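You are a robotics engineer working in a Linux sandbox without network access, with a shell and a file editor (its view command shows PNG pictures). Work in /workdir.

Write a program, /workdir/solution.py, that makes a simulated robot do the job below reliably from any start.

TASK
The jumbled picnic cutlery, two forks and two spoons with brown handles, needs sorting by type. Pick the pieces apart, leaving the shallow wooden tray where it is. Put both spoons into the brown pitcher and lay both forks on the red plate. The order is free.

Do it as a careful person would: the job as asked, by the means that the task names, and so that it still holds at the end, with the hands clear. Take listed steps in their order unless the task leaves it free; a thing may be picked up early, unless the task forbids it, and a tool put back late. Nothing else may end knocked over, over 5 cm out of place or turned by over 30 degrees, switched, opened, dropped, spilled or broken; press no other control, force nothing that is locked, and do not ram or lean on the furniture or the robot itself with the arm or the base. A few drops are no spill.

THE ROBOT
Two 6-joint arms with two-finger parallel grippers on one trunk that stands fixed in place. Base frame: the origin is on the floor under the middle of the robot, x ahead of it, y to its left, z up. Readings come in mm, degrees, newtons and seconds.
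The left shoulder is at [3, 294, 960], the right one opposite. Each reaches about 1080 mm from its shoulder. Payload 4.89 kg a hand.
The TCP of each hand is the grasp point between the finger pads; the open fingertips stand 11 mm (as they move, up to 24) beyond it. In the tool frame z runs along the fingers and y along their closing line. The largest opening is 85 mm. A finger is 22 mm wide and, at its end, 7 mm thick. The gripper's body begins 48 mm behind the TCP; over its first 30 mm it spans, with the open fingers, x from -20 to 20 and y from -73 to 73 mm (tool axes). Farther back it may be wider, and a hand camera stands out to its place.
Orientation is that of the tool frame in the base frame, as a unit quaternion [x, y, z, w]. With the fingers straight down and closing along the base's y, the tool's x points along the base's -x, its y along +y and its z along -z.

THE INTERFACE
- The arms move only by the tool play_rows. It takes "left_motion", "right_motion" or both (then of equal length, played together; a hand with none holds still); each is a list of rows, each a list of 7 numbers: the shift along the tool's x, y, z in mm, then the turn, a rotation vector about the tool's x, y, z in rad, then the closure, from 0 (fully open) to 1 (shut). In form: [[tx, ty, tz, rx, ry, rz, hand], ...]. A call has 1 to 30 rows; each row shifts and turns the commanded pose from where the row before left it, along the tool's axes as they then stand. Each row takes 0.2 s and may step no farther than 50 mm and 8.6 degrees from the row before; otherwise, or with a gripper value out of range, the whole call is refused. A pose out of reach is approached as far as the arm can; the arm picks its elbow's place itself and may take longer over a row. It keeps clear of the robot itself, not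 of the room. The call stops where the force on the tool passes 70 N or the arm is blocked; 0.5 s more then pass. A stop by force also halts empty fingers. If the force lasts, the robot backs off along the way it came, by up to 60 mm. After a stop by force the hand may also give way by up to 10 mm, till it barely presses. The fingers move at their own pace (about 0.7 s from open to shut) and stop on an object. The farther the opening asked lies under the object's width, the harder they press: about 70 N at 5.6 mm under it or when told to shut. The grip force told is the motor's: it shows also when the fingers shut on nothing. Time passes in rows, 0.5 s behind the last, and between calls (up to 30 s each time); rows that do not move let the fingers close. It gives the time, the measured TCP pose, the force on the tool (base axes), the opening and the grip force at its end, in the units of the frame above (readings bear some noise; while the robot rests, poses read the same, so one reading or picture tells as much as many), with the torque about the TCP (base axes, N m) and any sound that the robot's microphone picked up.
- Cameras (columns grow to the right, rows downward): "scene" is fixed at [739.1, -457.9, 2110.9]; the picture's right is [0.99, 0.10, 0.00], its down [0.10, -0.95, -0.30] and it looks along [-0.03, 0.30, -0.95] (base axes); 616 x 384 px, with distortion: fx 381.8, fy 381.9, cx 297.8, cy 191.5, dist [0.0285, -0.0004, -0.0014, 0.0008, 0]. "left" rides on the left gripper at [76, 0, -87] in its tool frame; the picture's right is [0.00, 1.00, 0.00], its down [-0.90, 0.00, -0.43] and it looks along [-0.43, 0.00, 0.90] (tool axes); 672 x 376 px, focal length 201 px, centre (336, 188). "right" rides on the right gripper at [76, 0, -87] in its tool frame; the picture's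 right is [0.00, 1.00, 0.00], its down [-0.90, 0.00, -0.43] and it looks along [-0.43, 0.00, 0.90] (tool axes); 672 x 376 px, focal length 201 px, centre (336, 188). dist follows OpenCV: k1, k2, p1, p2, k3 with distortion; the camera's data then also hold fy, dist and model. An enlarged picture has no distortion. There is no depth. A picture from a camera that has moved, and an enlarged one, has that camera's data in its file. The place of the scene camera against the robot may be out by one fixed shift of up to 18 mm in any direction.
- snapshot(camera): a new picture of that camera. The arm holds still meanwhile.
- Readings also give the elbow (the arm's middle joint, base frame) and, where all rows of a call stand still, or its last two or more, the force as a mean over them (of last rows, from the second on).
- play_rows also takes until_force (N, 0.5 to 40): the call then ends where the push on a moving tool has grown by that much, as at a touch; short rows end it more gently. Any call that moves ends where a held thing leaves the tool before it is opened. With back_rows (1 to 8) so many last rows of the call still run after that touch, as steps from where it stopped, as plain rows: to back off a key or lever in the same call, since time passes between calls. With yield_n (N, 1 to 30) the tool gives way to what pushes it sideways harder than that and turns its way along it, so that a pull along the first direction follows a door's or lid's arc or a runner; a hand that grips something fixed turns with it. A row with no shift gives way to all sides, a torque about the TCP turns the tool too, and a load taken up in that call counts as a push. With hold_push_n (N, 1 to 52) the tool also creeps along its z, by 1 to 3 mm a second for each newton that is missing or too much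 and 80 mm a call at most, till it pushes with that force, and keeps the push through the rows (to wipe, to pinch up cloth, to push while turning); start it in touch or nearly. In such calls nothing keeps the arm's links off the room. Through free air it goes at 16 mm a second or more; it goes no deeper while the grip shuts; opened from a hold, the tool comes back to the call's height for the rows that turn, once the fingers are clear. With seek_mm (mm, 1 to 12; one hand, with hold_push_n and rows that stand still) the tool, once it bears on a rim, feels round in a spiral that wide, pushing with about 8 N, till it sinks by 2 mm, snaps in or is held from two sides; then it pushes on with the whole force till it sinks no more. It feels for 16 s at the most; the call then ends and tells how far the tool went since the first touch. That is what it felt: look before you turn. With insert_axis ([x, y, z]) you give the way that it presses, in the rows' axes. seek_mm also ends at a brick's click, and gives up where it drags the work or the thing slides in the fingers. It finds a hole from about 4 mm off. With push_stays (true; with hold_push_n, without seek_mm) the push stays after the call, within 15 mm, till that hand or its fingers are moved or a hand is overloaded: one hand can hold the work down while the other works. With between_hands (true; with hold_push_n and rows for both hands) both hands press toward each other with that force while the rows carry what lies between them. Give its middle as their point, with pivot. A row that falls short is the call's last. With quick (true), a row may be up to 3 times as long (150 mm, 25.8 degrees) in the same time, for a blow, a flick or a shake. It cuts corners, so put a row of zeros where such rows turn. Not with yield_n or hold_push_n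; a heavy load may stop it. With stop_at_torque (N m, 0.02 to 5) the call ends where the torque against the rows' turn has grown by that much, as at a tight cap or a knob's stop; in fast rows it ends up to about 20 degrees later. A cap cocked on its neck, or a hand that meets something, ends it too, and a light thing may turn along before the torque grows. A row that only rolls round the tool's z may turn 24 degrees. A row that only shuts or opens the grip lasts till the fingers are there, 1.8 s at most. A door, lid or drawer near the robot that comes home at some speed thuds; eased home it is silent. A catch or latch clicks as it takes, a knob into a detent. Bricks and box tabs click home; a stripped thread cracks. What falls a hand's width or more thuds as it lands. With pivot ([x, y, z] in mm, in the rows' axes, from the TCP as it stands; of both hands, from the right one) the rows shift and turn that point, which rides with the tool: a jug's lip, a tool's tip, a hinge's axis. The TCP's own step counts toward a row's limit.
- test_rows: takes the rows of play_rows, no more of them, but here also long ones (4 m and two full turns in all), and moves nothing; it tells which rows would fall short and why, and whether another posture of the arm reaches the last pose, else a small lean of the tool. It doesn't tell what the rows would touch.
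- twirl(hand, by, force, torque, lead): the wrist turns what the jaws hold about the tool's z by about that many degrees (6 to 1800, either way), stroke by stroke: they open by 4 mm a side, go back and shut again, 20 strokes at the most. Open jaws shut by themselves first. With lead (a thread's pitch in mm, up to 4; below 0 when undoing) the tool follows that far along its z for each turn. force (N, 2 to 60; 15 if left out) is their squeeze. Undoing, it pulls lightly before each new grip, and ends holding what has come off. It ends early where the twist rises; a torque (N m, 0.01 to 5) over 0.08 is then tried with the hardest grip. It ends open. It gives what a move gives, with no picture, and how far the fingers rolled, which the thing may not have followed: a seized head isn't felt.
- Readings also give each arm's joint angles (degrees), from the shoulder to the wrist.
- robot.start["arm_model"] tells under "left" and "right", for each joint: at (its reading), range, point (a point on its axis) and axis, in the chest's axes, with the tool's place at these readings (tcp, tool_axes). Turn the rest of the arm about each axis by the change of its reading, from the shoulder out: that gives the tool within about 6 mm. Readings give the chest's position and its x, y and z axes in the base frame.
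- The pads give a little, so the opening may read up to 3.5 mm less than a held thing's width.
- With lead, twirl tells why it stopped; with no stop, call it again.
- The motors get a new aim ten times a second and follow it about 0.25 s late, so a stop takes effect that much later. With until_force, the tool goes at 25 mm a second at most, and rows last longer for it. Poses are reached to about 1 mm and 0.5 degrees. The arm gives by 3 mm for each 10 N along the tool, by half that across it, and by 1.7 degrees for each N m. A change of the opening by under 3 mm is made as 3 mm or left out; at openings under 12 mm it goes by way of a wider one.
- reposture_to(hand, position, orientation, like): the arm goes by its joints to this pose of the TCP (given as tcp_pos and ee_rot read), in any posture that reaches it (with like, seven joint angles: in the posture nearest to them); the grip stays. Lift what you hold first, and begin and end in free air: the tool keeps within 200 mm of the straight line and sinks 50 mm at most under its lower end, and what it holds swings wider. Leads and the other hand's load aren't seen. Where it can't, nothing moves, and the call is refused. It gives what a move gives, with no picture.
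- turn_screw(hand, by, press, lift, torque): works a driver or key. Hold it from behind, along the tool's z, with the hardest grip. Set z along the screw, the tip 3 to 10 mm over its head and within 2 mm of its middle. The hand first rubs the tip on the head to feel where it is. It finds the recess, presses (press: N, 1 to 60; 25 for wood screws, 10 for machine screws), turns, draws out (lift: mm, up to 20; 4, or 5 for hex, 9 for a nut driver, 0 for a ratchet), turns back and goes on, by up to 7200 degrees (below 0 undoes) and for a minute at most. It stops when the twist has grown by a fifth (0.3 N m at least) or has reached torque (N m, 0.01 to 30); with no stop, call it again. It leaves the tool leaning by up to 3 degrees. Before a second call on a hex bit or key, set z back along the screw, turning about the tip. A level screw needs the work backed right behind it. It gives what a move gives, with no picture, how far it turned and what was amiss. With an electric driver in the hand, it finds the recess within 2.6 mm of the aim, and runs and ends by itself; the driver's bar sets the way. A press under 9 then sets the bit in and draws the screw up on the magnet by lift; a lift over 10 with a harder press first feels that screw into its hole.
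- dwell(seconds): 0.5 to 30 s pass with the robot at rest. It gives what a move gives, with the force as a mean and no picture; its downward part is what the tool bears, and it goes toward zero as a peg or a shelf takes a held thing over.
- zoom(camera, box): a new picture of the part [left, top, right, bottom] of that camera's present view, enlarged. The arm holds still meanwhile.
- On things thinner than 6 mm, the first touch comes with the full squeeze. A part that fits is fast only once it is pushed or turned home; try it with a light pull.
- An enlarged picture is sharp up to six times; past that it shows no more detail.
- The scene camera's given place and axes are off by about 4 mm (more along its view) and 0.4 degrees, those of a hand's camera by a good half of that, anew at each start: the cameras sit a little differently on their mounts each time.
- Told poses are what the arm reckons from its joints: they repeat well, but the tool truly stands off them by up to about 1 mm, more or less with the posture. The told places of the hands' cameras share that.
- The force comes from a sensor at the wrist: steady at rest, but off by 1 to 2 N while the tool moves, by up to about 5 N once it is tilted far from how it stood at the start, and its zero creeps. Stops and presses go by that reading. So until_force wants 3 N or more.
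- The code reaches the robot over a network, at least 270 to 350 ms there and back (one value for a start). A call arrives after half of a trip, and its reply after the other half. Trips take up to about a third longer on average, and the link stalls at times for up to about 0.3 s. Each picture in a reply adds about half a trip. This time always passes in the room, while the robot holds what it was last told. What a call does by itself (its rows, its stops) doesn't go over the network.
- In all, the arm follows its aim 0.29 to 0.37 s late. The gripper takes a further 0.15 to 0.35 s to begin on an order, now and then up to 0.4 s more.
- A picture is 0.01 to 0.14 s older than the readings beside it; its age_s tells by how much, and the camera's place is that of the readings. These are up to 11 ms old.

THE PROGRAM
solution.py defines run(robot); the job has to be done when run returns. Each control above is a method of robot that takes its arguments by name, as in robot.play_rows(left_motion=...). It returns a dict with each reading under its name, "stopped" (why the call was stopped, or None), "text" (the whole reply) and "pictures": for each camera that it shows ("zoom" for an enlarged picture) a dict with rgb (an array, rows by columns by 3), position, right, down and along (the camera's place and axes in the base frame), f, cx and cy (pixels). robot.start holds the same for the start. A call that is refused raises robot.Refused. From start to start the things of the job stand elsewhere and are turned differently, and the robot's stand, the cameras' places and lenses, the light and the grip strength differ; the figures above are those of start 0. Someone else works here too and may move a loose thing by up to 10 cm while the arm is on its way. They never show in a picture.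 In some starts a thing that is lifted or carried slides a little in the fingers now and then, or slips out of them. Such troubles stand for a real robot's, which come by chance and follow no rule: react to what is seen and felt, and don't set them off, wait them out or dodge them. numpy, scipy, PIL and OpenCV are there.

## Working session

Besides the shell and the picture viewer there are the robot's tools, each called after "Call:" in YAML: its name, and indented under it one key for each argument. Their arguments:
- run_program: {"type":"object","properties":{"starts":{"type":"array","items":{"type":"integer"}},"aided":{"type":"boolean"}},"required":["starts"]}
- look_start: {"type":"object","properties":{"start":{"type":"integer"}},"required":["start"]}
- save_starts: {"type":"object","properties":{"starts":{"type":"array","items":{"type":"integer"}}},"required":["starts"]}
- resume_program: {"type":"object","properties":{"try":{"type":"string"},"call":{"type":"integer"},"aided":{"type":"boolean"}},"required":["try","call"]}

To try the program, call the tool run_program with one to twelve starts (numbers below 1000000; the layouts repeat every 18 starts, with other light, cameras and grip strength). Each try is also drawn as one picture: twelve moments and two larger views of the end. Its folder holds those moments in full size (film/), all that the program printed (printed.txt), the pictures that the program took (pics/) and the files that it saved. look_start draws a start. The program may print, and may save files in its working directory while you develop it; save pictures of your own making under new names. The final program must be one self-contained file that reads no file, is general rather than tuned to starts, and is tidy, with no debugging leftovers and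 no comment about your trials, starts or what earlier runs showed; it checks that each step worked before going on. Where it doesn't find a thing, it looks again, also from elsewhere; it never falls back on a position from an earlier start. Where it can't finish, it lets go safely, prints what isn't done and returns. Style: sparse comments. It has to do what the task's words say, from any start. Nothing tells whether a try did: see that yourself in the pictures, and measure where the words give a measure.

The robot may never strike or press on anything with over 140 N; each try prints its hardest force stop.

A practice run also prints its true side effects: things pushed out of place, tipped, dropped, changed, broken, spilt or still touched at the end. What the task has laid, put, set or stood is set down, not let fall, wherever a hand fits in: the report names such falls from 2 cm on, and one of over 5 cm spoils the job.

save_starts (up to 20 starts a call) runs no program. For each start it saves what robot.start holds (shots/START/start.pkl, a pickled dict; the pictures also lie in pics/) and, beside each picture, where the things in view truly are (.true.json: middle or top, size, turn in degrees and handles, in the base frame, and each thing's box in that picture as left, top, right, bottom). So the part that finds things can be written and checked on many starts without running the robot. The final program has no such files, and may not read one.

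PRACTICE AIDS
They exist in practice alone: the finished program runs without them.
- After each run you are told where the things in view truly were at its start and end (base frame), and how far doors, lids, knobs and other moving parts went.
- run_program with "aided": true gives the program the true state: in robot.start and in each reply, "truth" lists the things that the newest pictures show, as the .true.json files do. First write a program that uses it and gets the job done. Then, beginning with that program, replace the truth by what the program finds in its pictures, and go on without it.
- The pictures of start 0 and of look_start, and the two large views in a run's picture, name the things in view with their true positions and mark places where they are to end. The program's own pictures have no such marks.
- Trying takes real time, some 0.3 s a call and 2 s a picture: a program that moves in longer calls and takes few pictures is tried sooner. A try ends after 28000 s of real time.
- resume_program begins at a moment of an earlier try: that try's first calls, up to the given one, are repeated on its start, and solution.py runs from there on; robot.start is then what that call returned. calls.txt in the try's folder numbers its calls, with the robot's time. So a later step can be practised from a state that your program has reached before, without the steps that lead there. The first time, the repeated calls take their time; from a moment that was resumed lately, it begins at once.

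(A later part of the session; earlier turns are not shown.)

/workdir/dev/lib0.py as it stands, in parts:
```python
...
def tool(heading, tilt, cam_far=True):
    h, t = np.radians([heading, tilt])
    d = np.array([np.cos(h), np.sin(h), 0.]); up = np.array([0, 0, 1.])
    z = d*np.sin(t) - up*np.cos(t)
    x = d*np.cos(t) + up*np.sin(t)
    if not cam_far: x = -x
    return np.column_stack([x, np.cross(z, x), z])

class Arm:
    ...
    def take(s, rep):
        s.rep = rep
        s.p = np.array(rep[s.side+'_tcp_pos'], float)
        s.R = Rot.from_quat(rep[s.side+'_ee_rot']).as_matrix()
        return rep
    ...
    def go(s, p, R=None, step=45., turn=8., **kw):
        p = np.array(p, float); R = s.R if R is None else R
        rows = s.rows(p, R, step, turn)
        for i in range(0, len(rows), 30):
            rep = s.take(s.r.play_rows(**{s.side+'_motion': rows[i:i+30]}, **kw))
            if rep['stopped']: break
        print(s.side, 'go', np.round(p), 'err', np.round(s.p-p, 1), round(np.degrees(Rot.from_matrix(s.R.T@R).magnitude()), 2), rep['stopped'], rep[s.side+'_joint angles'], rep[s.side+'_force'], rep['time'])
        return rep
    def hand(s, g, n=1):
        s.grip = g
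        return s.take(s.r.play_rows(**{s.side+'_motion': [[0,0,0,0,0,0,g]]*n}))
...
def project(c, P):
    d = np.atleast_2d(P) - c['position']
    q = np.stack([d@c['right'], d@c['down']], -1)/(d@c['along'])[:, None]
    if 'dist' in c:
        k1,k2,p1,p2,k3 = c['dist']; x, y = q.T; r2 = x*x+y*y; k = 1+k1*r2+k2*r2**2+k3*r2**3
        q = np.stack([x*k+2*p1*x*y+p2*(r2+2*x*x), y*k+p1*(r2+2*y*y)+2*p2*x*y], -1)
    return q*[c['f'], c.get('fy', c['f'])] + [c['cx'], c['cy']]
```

```bash
cd /workdir/runs/002_start0; ls . pics film; head -c 1500 printed.txt; cat calls.txt
```

```text
.:
calls.txt
film
film.png
pics
printed.txt
solution.py

film:
00_0s.png
01_0s.png
02_5s.png
03_5s.png
04_5s.png
05_9s.png
06_9s.png
07_13s.png
08_13s.png
09_13s.png
10_13s.png
11_13s.png

pics:
000_left.json
000_left.png
000_right.json
000_right.png
000_scene.json
000_scene.png
001_zoom.json
001_zoom.png
002_zoom.json
002_zoom.png
007_zoom.json
007_zoom.png
009_left.json
009_left.png
010_scene.json
010_scene.png
011_right.json
011_right.png
014_left.json
014_left.png
015_scene.json
015_scene.png
[{'name': 'spoon', 'centre': [824.0, -67.0, 918.0], 'size': [190.0, 34.0, 11.0], 'yaw': 21.0, 'tilt': 4, 'foot_top_z': [906.0, 930.0]}, {'name': 'brown pitcher', 'centre': [1015.0, 90.0, 985.0], 'size': [242.0, 178.0, 186.0], 'yaw': -43.0, 'tilt': 0, 'foot_top_z': [892.0, 1078.0]}, {'name': 'spoon', 'centre': [820.0, -136.0, 918.0], 'size': [190.0, 34.0, 11.0], 'yaw': 22.0, 'tilt': 4, 'foot_top_z': [906.0, 930.0]}, {'name': 'fork', 'centre': [824.0, -66.0, 908.0], 'size': [190.0, 24.0, 11.0], 'yaw': -3.0, 'tilt': 0, 'foot_top_z': [902.0, 913.0]}, {'name': 'enamel plate', 'centre': [878.0, -399.0, 903.0], 'size': [256.0, 256.0, 22.0], 'yaw': -166.0, 'tilt': 0, 'foot_top_z': [892.0, 914.0]}, {'name': 'fork',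 'centre': [820.0, -136.0, 908.0], 'size': [190.0, 24.0, 11.0], 'yaw': -3.0, 'tilt': 0, 'foot_top_z': [902.0, 913.0]}]
3.50 times; it has an f, cx and cy of its own
{'position': array([ 739.1, -457.9, 2110.9]), 'right': array([0.9947, 0.1029, 0.    ]), 'down': array([ 0.098 , -0.9475, -0.3044]), 'along': array([-0.0313,  0.3027, -0.9526]), 'f': 1336.5, 'cx': 181.4, 'cy': 159.1, 'age_s': 0.116, 'rgb': (385, 616, 3)}
3.51 times; it has an f, cx and cy of its own
{'position': array([ 739.1, -457.9, 2110.9]), 'right': array([0.9947, 0.1029, 0.    ]), 'down': array([ 0.098 , -0.9475, -0.3044]), 'along': array([-0.0313,  0.3027, -0.9526]), 'f': 1340.5, 'cx': -49.0, 'cy': 358.4, 'age_s': 0.093, 'rgb': (385, 616, 3)}
left hand would fall short: row 3 (row 3: joint 6 at its end (1 is1 0.2 s zoom
2 0.7 s zoom
3 1.2 s test_rows
4 5.2 s reposture_to
5 6.8 s play_rows
6 7.1 s zoom
7 8.4 s play_rows
8 8.7 s snapshot
9 9.2 s snapshot
10 9.8 s snapshot
11 11.1 s play_rows
12 12.2 s play_rows
13 12.6 s snapshot
14 13.1 s snapshot
```

View /workdir/runs/002_start0/film.png

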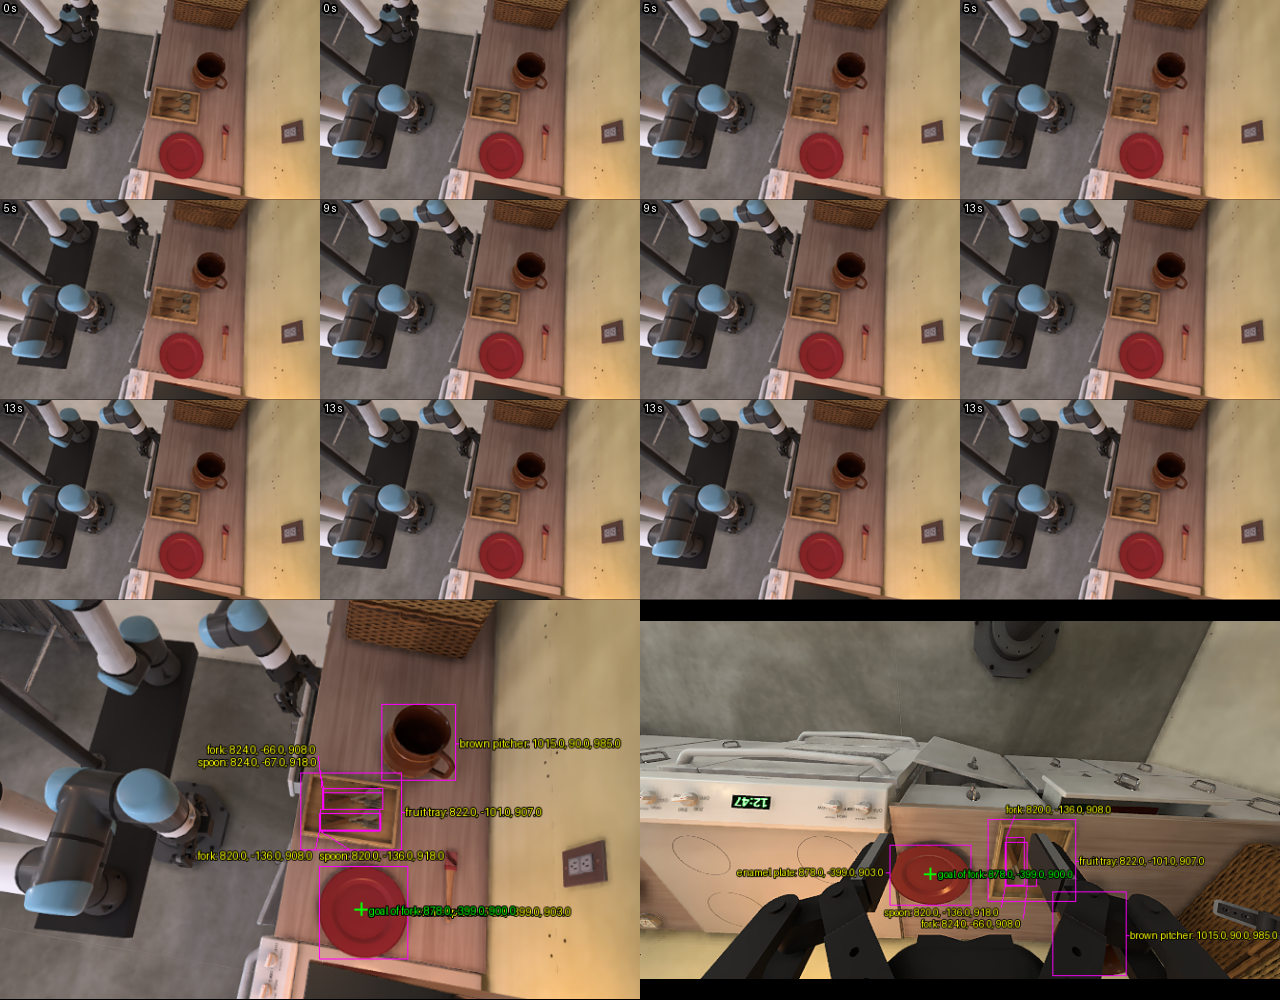

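```bash
cd /workdir/runs/002_start0/pics; python3 -c "
from PIL import Image
W=Image.new('RGB',(1288,770))
for i,n in enumerate(['001_zoom','002_zoom','009_left','014_left']):
    W.paste(Image.open(n+'.png'),((i%2)*616+(0 if i<3 else 0),(i//2)*385))
W.save('/workdir/pics/a.png')"
```

```text
(no output)
```

View /workdir/pics/a.png

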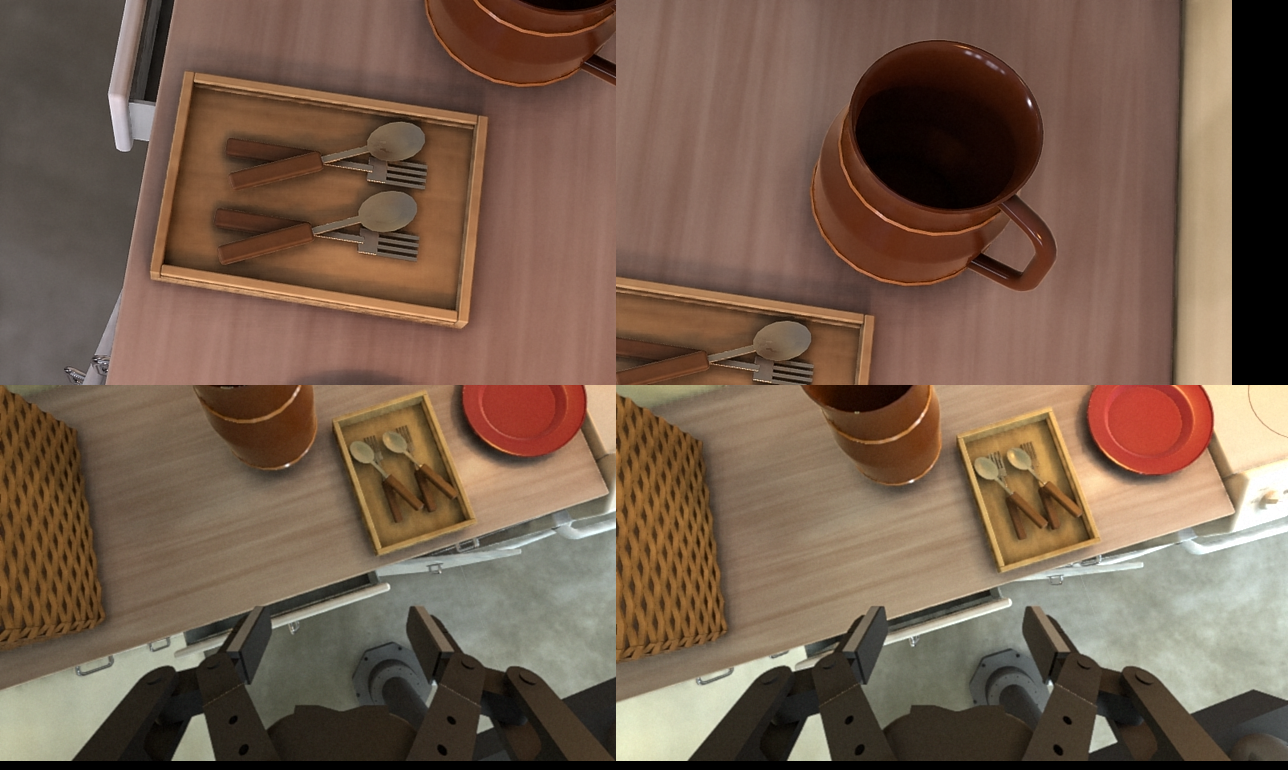

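```bash
cd /workdir; cat >> dev/lib0.py <<'EOF'

class Kin:
    def __init__(s, start, side):
        m = start['arm_model'][side]
        use = [i for i, a in enumerate(m['axis']) if np.linalg.norm(a) > .5]
        s.use = use
        C = np.array(start['chest axes'], float).T; o = np.array(start['chest position'], float)
        s.at = np.array(m['at'])[use]; s.rng = np.array(m['range'])[use]
        s.pt = np.array(m['point'])[use] @ C.T + o
        s.ax = np.array(m['axis'])[use] @ C.T; s.ax /= np.linalg.norm(s.ax, axis=1)[:, None]
        s.p0 = C @ m['tcp'] + o; s.R0 = C @ np.array(m['tool_axes']).T
    def fk(s, q):
        M = Rot.from_rotvec(s.ax*np.radians(q-s.at)[:, None]).as_matrix()
        R, t = np.eye(3), np.zeros(3); pts, axs = [], []
        for i in range(6):
            pts.append(R @ s.pt[i] + t); axs.append(R @ s.ax[i])
            t = t + R @ (s.pt[i] - M[i] @ s.pt[i]); R = R @ M[i]
        return R @ s.p0 + t, R @ s.R0, np.array(pts), np.array(axs)
    def ik(s, p, R, q):
        q = np.array(q, float)
        for _ in range(60):
            pc, Rc, pts, axs = s.fk(q)
            e = np.r_[p-pc, 300*Rot.from_matrix(R @ Rc.T).as_rotvec()]
            if np.linalg.norm(e) < .3: return q
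            J = np.vstack([np.cross(axs, pc-pts).T, 300*axs.T])
            dq = np.degrees(np.linalg.solve(J.T@J + 25*np.eye(6), J.T@e))
            q += dq*min(1, 20/np.abs(dq).max())
        return None
EOF
cat > dev/reach.py <<'EOF'
import sys; sys.path.insert(0,'dev')
from lib0 import *
import json
np.set_printoptions(suppress=True, precision=0, linewidth=200)
s=pickle.load(open('shots/0/start.pkl','rb'))
K={k:Kin(s,k) for k in ('left','right')}
print(K['left'].fk(np.array([12.1,-1.7,95.4,123.3,85.9,173.3]))[:2])
for i in (0,11,14,17,9,13):
    t=json.load(open(f'shots/{i}/pics/000_scene.true.json'))['things']
    for name in ('spoon','fork'):
      for th in [a for a in t if a['name']==name][:1]:
        d=np.array([np.cos(np.radians(th['yaw'])),np.sin(np.radians(th['yaw'])),0])
        g=np.array(th['centre'])-70*d
        for side in K:
            for tilt in (20,45):
                q=K[side].ik(g,tool(th['yaw'],tilt),[20,40,60,130,90,180])
                print(i,name,side,tilt,q)
    pit=[a for a in t if 'pitcher' in a['name']][0]
    for side in K:
        for h,tilt in ((0,0),(0,-30),(0,20),(90,-30),(-90,-30),(60,-30)):
            g=np.array(pit['centre'])+[-20,0,90]
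            R=tool(h,tilt)
            print(i,'pit',side,h,tilt,K[side].ik(g,R,[20,40,60,130,90,180]))
EOF
python3 dev/reach.py
```

```text
(array([ 600.,  149., 1199.]), array([[ 1., -0.,  0.],
       [-0., -1., -0.],
       [ 0.,  0., -1.]]))
0 spoon left 20 [ 32.  52.  52. 117. 106. 231.]
0 spoon left 45 [ 37.  52.  64. 145. 127. 229.]
0 spoon right 20 [ 14.  35.  85. 140.  88. 174.]
0 spoon right 45 [ 13.  36. 101. 182.  85. 175.]
0 fork left 20 [ 28.  46.  66. 131.  98. 204.]
0 fork left 45 [ 31.  46.  81. 169. 110. 201.]
0 fork right 20 [ 20.  38.  81. 138.  98. 202.]
0 fork right 45 [ 23.  40.  95. 177. 108. 199.]
0 pit left 0 0 None
0 pit left 0 -30 None
0 pit left 0 20 None
0 pit left 90 -30 None
0 pit left -90 -30 None
0 pit left 60 -30 None
0 pit right 0 0 None
0 pit right 0 -30 None
0 pit right 0 20 None
0 pit right 90 -30 None
0 pit right -90 -30 None
0 pit right 60 -30 None
11 spoon left 20 [ 22.  31.  89. 133. 106. 231.]
11 spoon left 45 [ 29.  35.  98. 159. 128. 230.]
11 spoon right 20 [ 30.  40.  77. 137.  89. 179.]
11 spoon right 45 [ 29.  40.  94. 178.  89. 179.]
11 fork left 20 [ 17.  27. 100. 145.  98. 202.]
11 fork left 45 [ 21.  31. 112. 184. 109. 200.]
11 fork right 20 [ 35.  44.  71. 132.  99. 207.]
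11 fork right 45 [ 38.  44.  85. 170. 112. 204.]
11 pit left 0 0 [ -2.  56.  16.  72.  90. 178.]
11 pit left 0 -30 None
11 pit left 0 20 [ -2.  37.  57. 114.  89. 178.]
11 pit left 90 -30 [-10.  52.  27.  73.  61. 258.]
11 pit left -90 -30 None
11 pit left 60 -30 None
11 pit right 0 0 None
11 pit right 0 -30 None
11 pit right 0 20 None
11 pit right 90 -30 None
11 pit right -90 -30 None
11 pit right 60 -30 None
14 spoon left 20 [ 24.  31.  91. 134. 106. 232.]
14 spoon left 45 [ 30.  35.  99. 160. 128. 231.]
14 spoon right 20 [ 29.  38.  82. 140.  90. 179.]
14 spoon right 45 [ 29.  39.  98. 181.  89. 179.]
14 fork left 20 [ 19.  27. 101. 147.  98. 204.]
14 fork left 45 [ 23.  32. 113. 185. 110. 201.]
14 fork right 20 [ 34.  41.  77. 136.  99. 207.]
14 fork right 45 [ 38.  43.  90. 173. 112. 204.]
14 pit left 0 0 [ -1.  51.  27.  78.  90. 179.]
14 pit left 0 -30 None
14 pit left 0 20 [ -1.  36.  61. 117.  90. 179.]
14 pit left 90 -30 [ -9.  48.  36.  79.  60. 259.]
14 pit left -90 -30 [  7.  59.  16.  71. 120.  99.]
14 pit left 60 -30 None
14 pit right 0 0 None
14 pit right 0 -30 None
14 pit right 0 20 None
14 pit right 90 -30 None
14 pit right -90 -30 None
14 pit right 60 -30 None
17 spoon left 20 [ 23.  54.  48. 115. 106. 232.]
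17 spoon left 45 [ 28.  54.  61. 142. 127. 230.]
17 spoon right 20 [ 20.  51.  56. 127.  86. 169.]
17 spoon right 45 [ 18.  49.  76. 169.  81. 171.]
17 fork left 20 [ 19.  48.  64. 130.  98. 204.]
17 fork left 45 [ 22.  48.  79. 168. 110. 201.]
17 fork right 20 [ 24.  54.  52. 125.  96. 197.]
17 fork right 45 [ 27.  52.  71. 166. 104. 195.]
17 pit left 0 0 None
17 pit left 0 -30 None
17 pit left 0 20 None
17 pit left 90 -30 None
17 pit left -90 -30 None
17 pit left 60 -30 None
17 pit right 0 0 None
17 pit right 0 -30 None
17 pit right 0 20 None
17 pit right 90 -30 None
17 pit right -90 -30 None
17 pit right 60 -30 None
9 spoon left 20 [ 29.  37.  81. 129. 107. 237.]
9 spoon left 45 [ 35.  40.  88. 151. 130. 237.]
9 spoon right 20 [ 24.  33.  90. 143.  88. 174.]
9 spoon right 45 [ 23.  35. 105. 185.  85. 175.]
9 fork left 20 [ 25.  32.  93. 143. 100. 208.]
9 fork left 45 [ 29.  36. 104. 180. 113. 206.]
9 fork right 20 [ 29.  37.  86. 141.  98. 203.]
9 fork right 45 [ 33.  39.  98. 179. 109. 200.]
9 pit left 0 0 [  4.  61.   8.  69.  90. 184.]
9 pit left 0 -30 None
9 pit left 0 20 [  5.  40.  55. 114.  92. 184.]
9 pit left 90 -30 [ -4.  51.  32.  80.  60. 265.]
9 pit left -90 -30 None
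9 pit left 60 -30 None
9 pit right 0 0 None
9 pit right 0 -30 None
9 pit right 0 20 None
9 pit right 90 -30 None
9 pit right -90 -30 None
9 pit right 60 -30 None
13 spoon left 20 [ 23.  45.  64. 123. 105. 228.]
13 spoon left 45 [ 29.  46.  76. 151. 126. 226.]
13 spoon right 20 [ 22.  45.  66. 131.  88. 176.]
13 spoon right 45 [ 22.  44.  85. 173.  86. 176.]
13 fork left 20 [ 19.  40.  76. 135.  97. 201.]
13 fork left 45 [ 22.  41.  91. 174. 107. 198.]
13 fork right 20 [ 27.  49.  61. 128.  98. 203.]
13 fork right 45 [ 30.  48.  77. 167. 109. 200.]
13 pit left 0 0 None
13 pit left 0 -30 None
13 pit left 0 20 None
13 pit left 90 -30 None
13 pit left -90 -30 None
13 pit left 60 -30 None
13 pit right 0 0 None
13 pit right 0 -30 None
13 pit right 0 20 None
13 pit right 90 -30 None
13 pit right -90 -30 None
13 pit right 60 -30 None
```

```bash
cd /workdir; python3 - <<'EOF'
import json
S=set()
for i in range(18):
    for t in json.load(open(f'shots/{i}/pics/000_scene.true.json'))['things']: S.add((t['name'],tuple(t['size'])))
print(S)
EOF
cat >> dev/lib0.py <<'EOF'

class Arm2(Arm):
    def __init__(s, robot, side):
        s.k = Kin(robot.start, side)
        super().__init__(robot, side)
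    @property
    def q(s): return np.array(s.rep[s.side+'_joint angles'])[s.k.use]
    def solve(s, p, R):
        q = s.k.ik(np.array(p, float), R, [20, 40, 70, 140, 90, 180 if R[2, 0] > 0 else 0])
        if q is None: return None
        q[5] = (q[5]+180) % 360-180
        return q
    def swing(s, p, R):
        p = np.array(p, float)
        q1 = s.solve(p, R); q0 = s.q
        print('target q', np.round(q1))
        n = int(max(1, np.ceil(np.linalg.norm(p-s.p)/45), np.ceil(np.abs(q1-q0).max()/7)))
        rows = []; pc, Rc = s.p, s.R
        for i in range(1, n+1):
            Rn = R if i == n else s.k.fk(q0+(q1-q0)*i/n)[1]
            pn = s.p+(p-s.p)*i/n
            rows += s.rows(pn, Rn, 48, 8.4, pc, Rc); pc, Rc = pn, Rn
        for i in range(0, len(rows), 30):
            rep = s.take(s.r.play_rows(**{s.side+'_motion': rows[i:i+30]}))
        print(s.side, 'swing', np.round(p), 'err', np.round(s.p-p, 1), round(np.degrees(Rot.from_matrix(s.R.T@R).magnitude()), 2), rep['stopped'], rep[s.side+'_joint angles'], rep['time'])
    def zoom_on(s, P, half, cam=None):
        c = s.r.snapshot(camera=s.side)['pictures'][s.side]
        u, v = project(c, P)[0]
        return s.r.zoom(camera=s.side, box=[int(max(0,u-half*1.78)), int(max(0,v-half)), int(min(672,u+half*1.78)), int(min(376,v+half))])
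EOF
cat dev/lib0.py > solution.py; cat >> solution.py <<'EOF'

def run(robot):
    things = robot.start['truth']
    sp = [t for t in things if t['name']=='spoon']
    pit = [t for t in things if 'pitcher' in t['name']][0]
    pl = [t for t in things if 'plate' in t['name']][0]
    c = np.mean([t['centre'] for t in sp], 0)
    L = Arm2(robot, 'left'); Rr = Arm2(robot, 'right')
    L.swing([650, 150, 1250], tool(0, 30))
    L.go(c+[-10, 0, 130], tool(10, 30))
    L.zoom_on(c, 80)
    L.go(c+[-10, 0, 70], tool(10, 30))
    L.zoom_on(c+[50,0,0], 60)
    L.zoom_on(c+[-50,0,0], 60)
    L.go(c+[0, 60, 70], tool(-60, 55))
    L.zoom_on(c, 70)
    L.go(c+[-30, 60, 300], tool(0, 45))
    y = np.radians(pit['yaw']); pc = np.array(pit['centre'])-32*np.array([np.cos(y), np.sin(y), 0])
    L.go(pc+[10, 0, 170], tool(0, 45))
    L.zoom_on(pc+[0,0,90], 110)
    L.go([650, 200, 1250], tool(0, 30))
    Rr.swing([650, -300, 1200], tool(-20, 30))
    Rr.go(np.array(pl['centre'])+[-10,0,170], tool(-20, 30))
    Rr.zoom_on(pl['centre'], 120)
    Rr.go(np.array(pl['centre'])+[-130,0,120], tool(-20, 55))
    Rr.zoom_on(pl['centre'], 100)
    Rr.hand(.5); print(Rr.rep['right_width']); robot.snapshot(camera='right')
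    Rr.hand(.6); print(Rr.rep['right_width'])
    Rr.hand(.7); print(Rr.rep['right_width'])
    Rr.hand(.8); print(Rr.rep['right_width'])
    Rr.hand(1); print(Rr.rep['right_width']); robot.snapshot(camera='right')
EOF
```

```text
{('enamel plate', (256.0, 256.0, 22.0)), ('fork', (190.0, 24.0, 11.0)), ('spoon', (190.0, 34.0, 11.0)), ('brown pitcher', (242.0, 178.0, 186.0))}
```

Call:
run_program:
  starts: [4]
  aided: true

```text
start 4: the program ran to its end; ended at 43 s after 31 calls; force stops 0; side effects: none; picture: runs/003_start4/film.png
truly, at the start (base frame, mm): spoon middle [764.0, 35.0, 910.0], turned 23.0 degrees; brown pitcher middle [950.0, 199.0, 977.0], turned -41.0 degrees; spoon middle [763.0, -34.0, 910.0], turned 24.0 degrees; fork middle [764.0, 37.0, 899.0], turned -1.0 degrees; enamel plate middle [766.0, -298.0, 895.0], turned 11.0 degrees; fork middle [762.0, -33.0, 899.0], turned -1.0 degrees
truly, at the end (base frame, mm): spoon middle [764.0, 35.0, 910.0], turned 23.0 degrees; brown pitcher middle [950.0, 199.0, 977.0], turned -41.0 degrees; spoon middle [763.0, -34.0, 910.0], turned 24.0 degrees; fork middle [764.0, 37.0, 899.0], turned -1.0 degrees; enamel plate middle [766.0, -298.0, 895.0], turned 11.0 degrees; fork middle [762.0, -33.0, 899.0], turned -1.0 degrees; front left burner knob middle [586.0, -463.0, 897.0], turned to 0.0 degrees (shut 0.0, open 160.0); back left burner knob middle [585.0, -543.0, 897.0], turned to 0.0 degrees (shut 0.0, open 160.0); fruit tray middle [763.0, 2.0, 899.0], turned -1.0 degrees
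truly, parts that move: pan cabinet drawer slides from 0 (shut) to 395 (open) mm: 0 at the start, 0 to 0 on the way, 0 at the end; linen cabinet top drawer slides from 0 (shut) to 395 (open) mm: 0 at the start, 0 to 0 on the way, 0 at the end; front left burner knob turns from 0 (shut) to 160 (open) degrees: 0 at the start, 0 to 0 on the way, 0 at the end; back left burner knob turns from 0 (shut) to 160 (open) degrees: 0 at the start, 0 to 0 on the way, 0 at the end
target q [  16.    6.   80.  115.   98. -166.]
left swing [ 650.  150. 1250.] err [ 0.6  0.  -0.5] 0.26 None [15.5, 6.3, 0.0, 79.5, 114.7, 97.6, -166.4] 6.4
left go [ 754.    0. 1040.] err [-0.1  0.1  0.8] 0.42 None [26.9, 34.7, 0.0, 70.5, 130.2, 107.8, -147.0] [-0.1, 0.0, -0.7] 8.7
left go [754.   0. 980.] err [-0.1 -0.4 -0.1] 0.34 None [26.8, 37.5, 0.0, 74.8, 136.8, 107.4, -147.0] [0.8, -0.3, -0.3] 10.9
left go [764.  60. 980.] err [ -6.5 -37.5  -0.8] 45.1 None [19.5, 32.9, 0.0, 90.7, 163.7, 88.1, -175.4] [0.8, -0.7, -1.3] 14.5
left go [ 734.   60. 1210.] err [ 0.4 -0.6  0.2] 0.27 None [23.0, 19.3, 0.0, 77.6, 139.4, 105.8, -163.4] [0.9, -0.1, -1.3] 17.5
left go [ 936.  220. 1147.] err [-1.2  0.5  0.7] 0.72 None [5.4, 37.7, 0.0, 59.2, 141.6, 94.1, -175.5] [0.1, -0.7, -1.1] 19.6
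left go [ 650.  200. 1250.] err [-0.1  2.5 -1.6] 0.49 None [9.9, 2.7, 0.0, 83.8, 116.5, 95.1, -171.8] [0.5, -0.4, -0.8] 22.9
target q [   3.    1.   93.  121.  101. -160.]
right swing [ 650. -300. 1200.] err [ 0.2 -0.2  0. ] 0.15 None [3.3, 0.7, 0.0, 92.5, 121.2, 101.6, -159.3] 29.0
right go [ 756. -298. 1065.] err [-0.5  0.4  0.3] 0.19 None [2.9, 18.3, 0.0, 92.0, 138.3, 101.2, -160.1] [0.5, 2.3, -1.0] 30.7
right go [ 636. -298. 1015.] err [ 0.4  0.  -0.3] 0.39 None [7.8, 13.1, 0.0, 126.6, 191.5, 112.1, -163.1] [0.3, 4.3, -2.4] 33.3
42.4
34.4
25.2
17.2
0.0
```

```bash
cd /workdir; cat > dev/mont.py <<'EOF'
import sys
from PIL import Image, ImageDraw
out, cols = sys.argv[1], int(sys.argv[2]); fs = sys.argv[3:]
sc = 1.0
if fs[0].replace('.','').isdigit(): sc = float(fs[0]); fs = fs[1:]
ims=[Image.open(f).convert('RGB') for f in fs]
ims=[i.resize((int(i.width*sc),int(i.height*sc)),Image.LANCZOS) if sc!=1 else i for i in ims]
w=max(i.width for i in ims); h=max(i.height for i in ims)
W=Image.new('RGB',(w*cols,h*((len(ims)+cols-1)//cols)))
for k,(i,f) in enumerate(zip(ims,fs)):
    ImageDraw.Draw(i).text((2,2),'/'.join(f.split('/')[-3:]),fill=(255,255,0))
    W.paste(i,((k%cols)*w,(k//cols)*h))
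W.save(out)
EOF
ls runs/003_start4/pics/*.png; python3 dev/mont.py pics/a.png 2 runs/003_start4/pics/*zoom.png $(ls runs/003_start4/pics/*right.png | tail -1)
```

```text
runs/003_start4/pics/000_left.png
runs/003_start4/pics/000_right.png
runs/003_start4/pics/000_scene.png
runs/003_start4/pics/004_left.png
runs/003_start4/pics/005_zoom.png
runs/003_start4/pics/007_left.png
runs/003_start4/pics/008_zoom.png
runs/003_start4/pics/010_left.png
runs/003_start4/pics/011_zoom.png
runs/003_start4/pics/013_left.png
runs/003_start4/pics/014_zoom.png
runs/003_start4/pics/018_left.png
runs/003_start4/pics/019_zoom.png
runs/003_start4/pics/025_right.png
runs/003_start4/pics/026_zoom.png
runs/003_start4/pics/028_right.png
runs/003_start4/pics/029_zoom.png
runs/003_start4/pics/032_right.png
runs/003_start4/pics/038_right.png
```

View /workdir/pics/a.png

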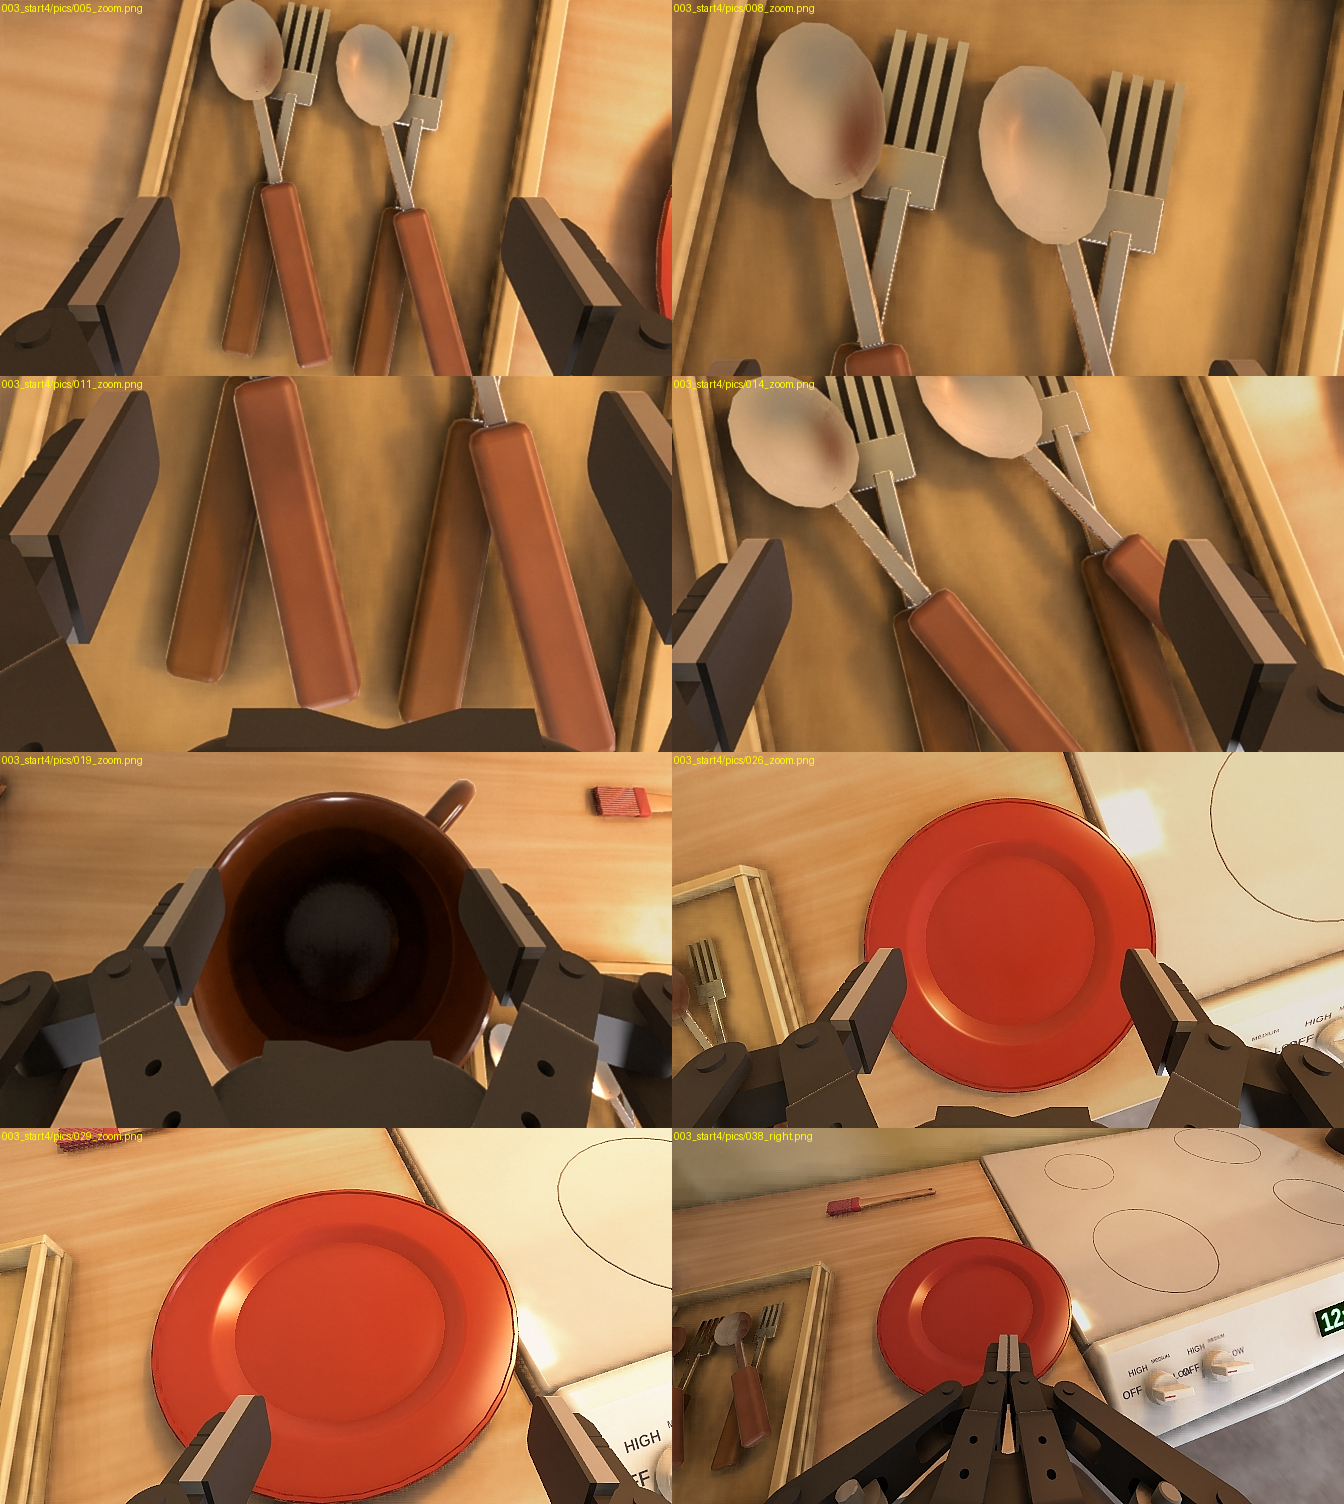

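```bash
cd /workdir; cat > dev/util.py <<'EOF'
import json, numpy as np, cv2, glob, os
def load(f):
    c=json.load(open(f[:-4]+'.json'))
    for k in ('position','right','down','along','dist'):
        if k in c: c[k]=np.array(c[k],float)
    c['rgb']=cv2.imread(f)[:,:,::-1].copy()
    return c
def save(f,im): cv2.imwrite(f,np.clip(im,0,255).astype(np.uint8)[:,:,::-1] if im.ndim==3 else np.clip(im,0,255).astype(np.uint8))
EOF
cat > dev/meas.py <<'EOF'
import sys; sys.path.insert(0,'dev')
from lib0 import *; from util import *
def rect(c,o,ex,ey,hx,hy,s,grid=10):
    X,Y=np.meshgrid(np.arange(-hx,hx,1/s),np.arange(-hy,hy,1/s))
    P=np.array(o)+X[...,None]*ex+Y[...,None]*ey
    uv=project(c,P.reshape(-1,3)).reshape(*X.shape,2).astype(np.float32)-.5
    im=cv2.remap(c['rgb'],uv[...,0],uv[...,1],cv2.INTER_LINEAR)
    for x in range(-hx,hx,grid):
        cv2.line(im,(int((x+hx)*s),0),(int((x+hx)*s),12 if x%50 else 25),(0,255,255),1)
        if x%20==0: cv2.putText(im,str(x),(int((x+hx)*s)-8,36),0,.35,(255,255,255))
    for y in range(-hy,hy,grid): cv2.line(im,(0,int((y+hy)*s)),(12 if y else 30,int((y+hy)*s)),(0,255,255),1)
    return im
D='runs/003_start4/pics/'
def ax(yaw,t):
    y,t=np.radians([yaw,t]); return np.array([np.cos(y)*np.cos(t),np.sin(y)*np.cos(t),-np.sin(t)]),np.array([np.sin(y),-np.cos(y),0])
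ims=[]
for f in ('005_zoom','008_zoom','011_zoom'):
    ims.append(rect(load(D+f+'.png'),[764,35,912],*ax(23.4,4),110,30,5))
for f in ('005_zoom','008_zoom'):
    ims.append(rect(load(D+f+'.png'),[764,37,900],*ax(-1,0),110,20,5))
save('pics/a.png',np.vstack(ims))
a=rect(load(D+'019_zoom.png'),[926,220,1070],*ax(0,0),100,100,3)
b=rect(load(D+'026_zoom.png'),[766,-298,900],*ax(0,0),150,150,2)
save('pics/b.png',np.hstack([a,b]))
EOF
python3 dev/meas.py
```

```text
(no output)
```

View /workdir/pics/a.png

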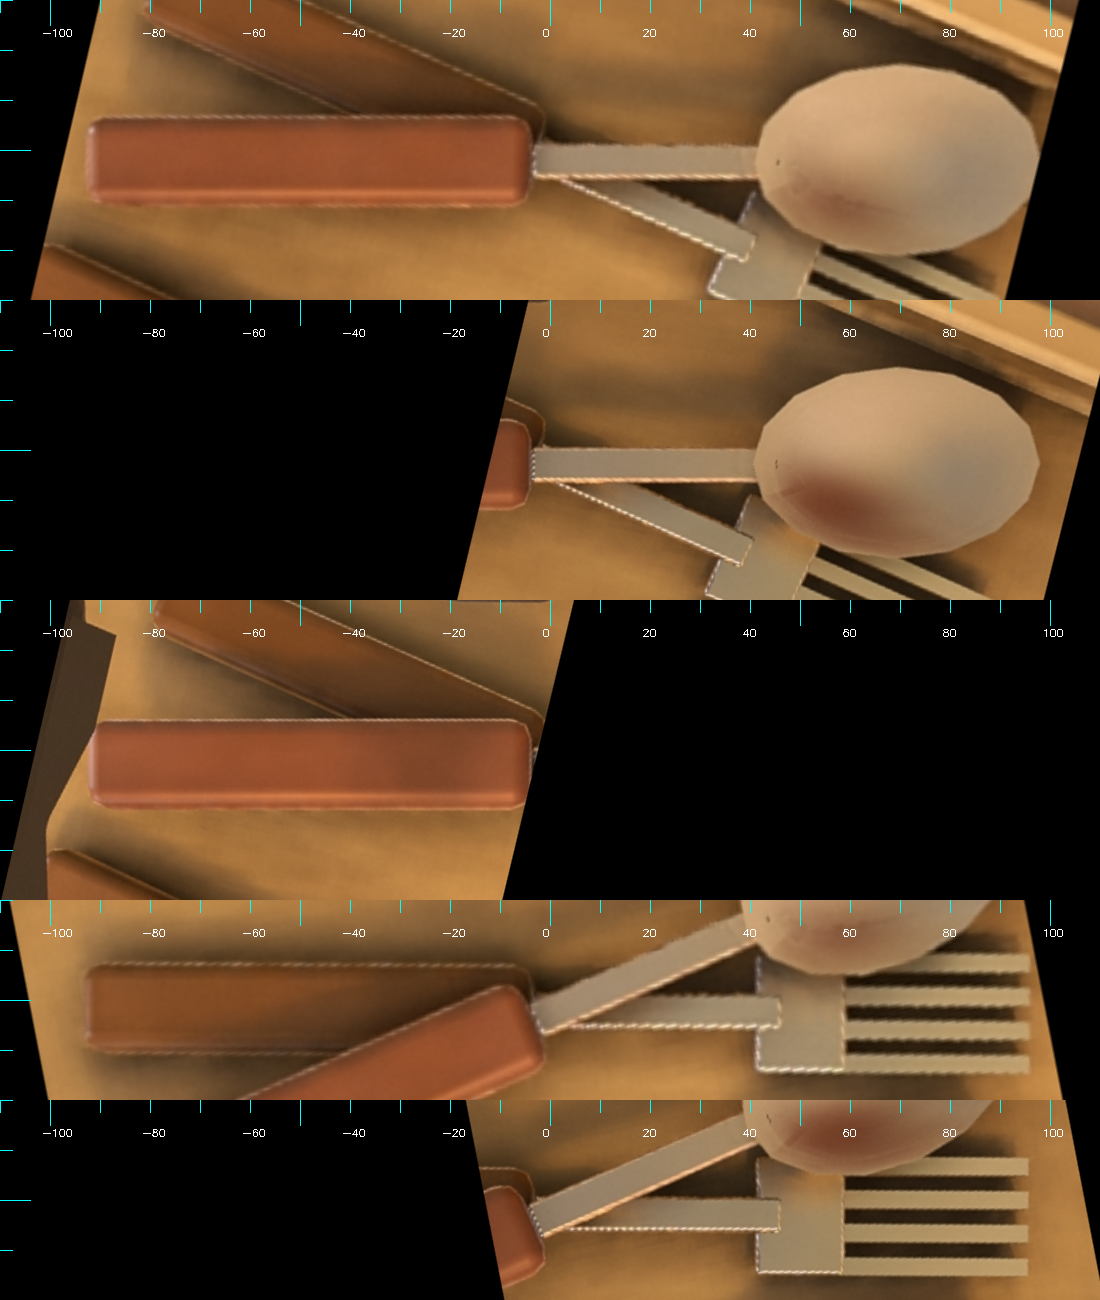

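View /workdir/pics/b.png

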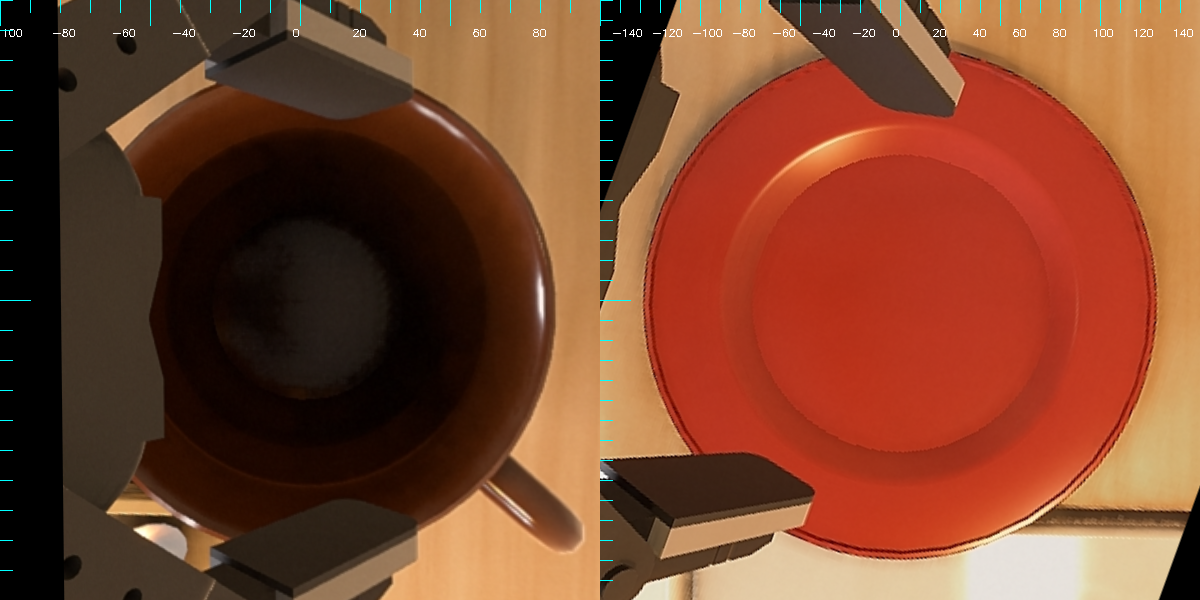

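```bash
cd /workdir; python3 - <<'EOF'
import sys; sys.path.insert(0,'dev')
src=open('dev/meas.py').read().split('ims=[]')[0]; exec(src)
a=rect(load('runs/002_start0/pics/001_zoom.png'),[822,-101,922],*ax(-3,0),170,130,3.5)
b=rect(load(D+'004_left.png'),[763,2,914],*ax(-1,0),170,120,3.5)
save('pics/a.png',np.vstack([a,b]))
EOF
```

```text
(no output)
```

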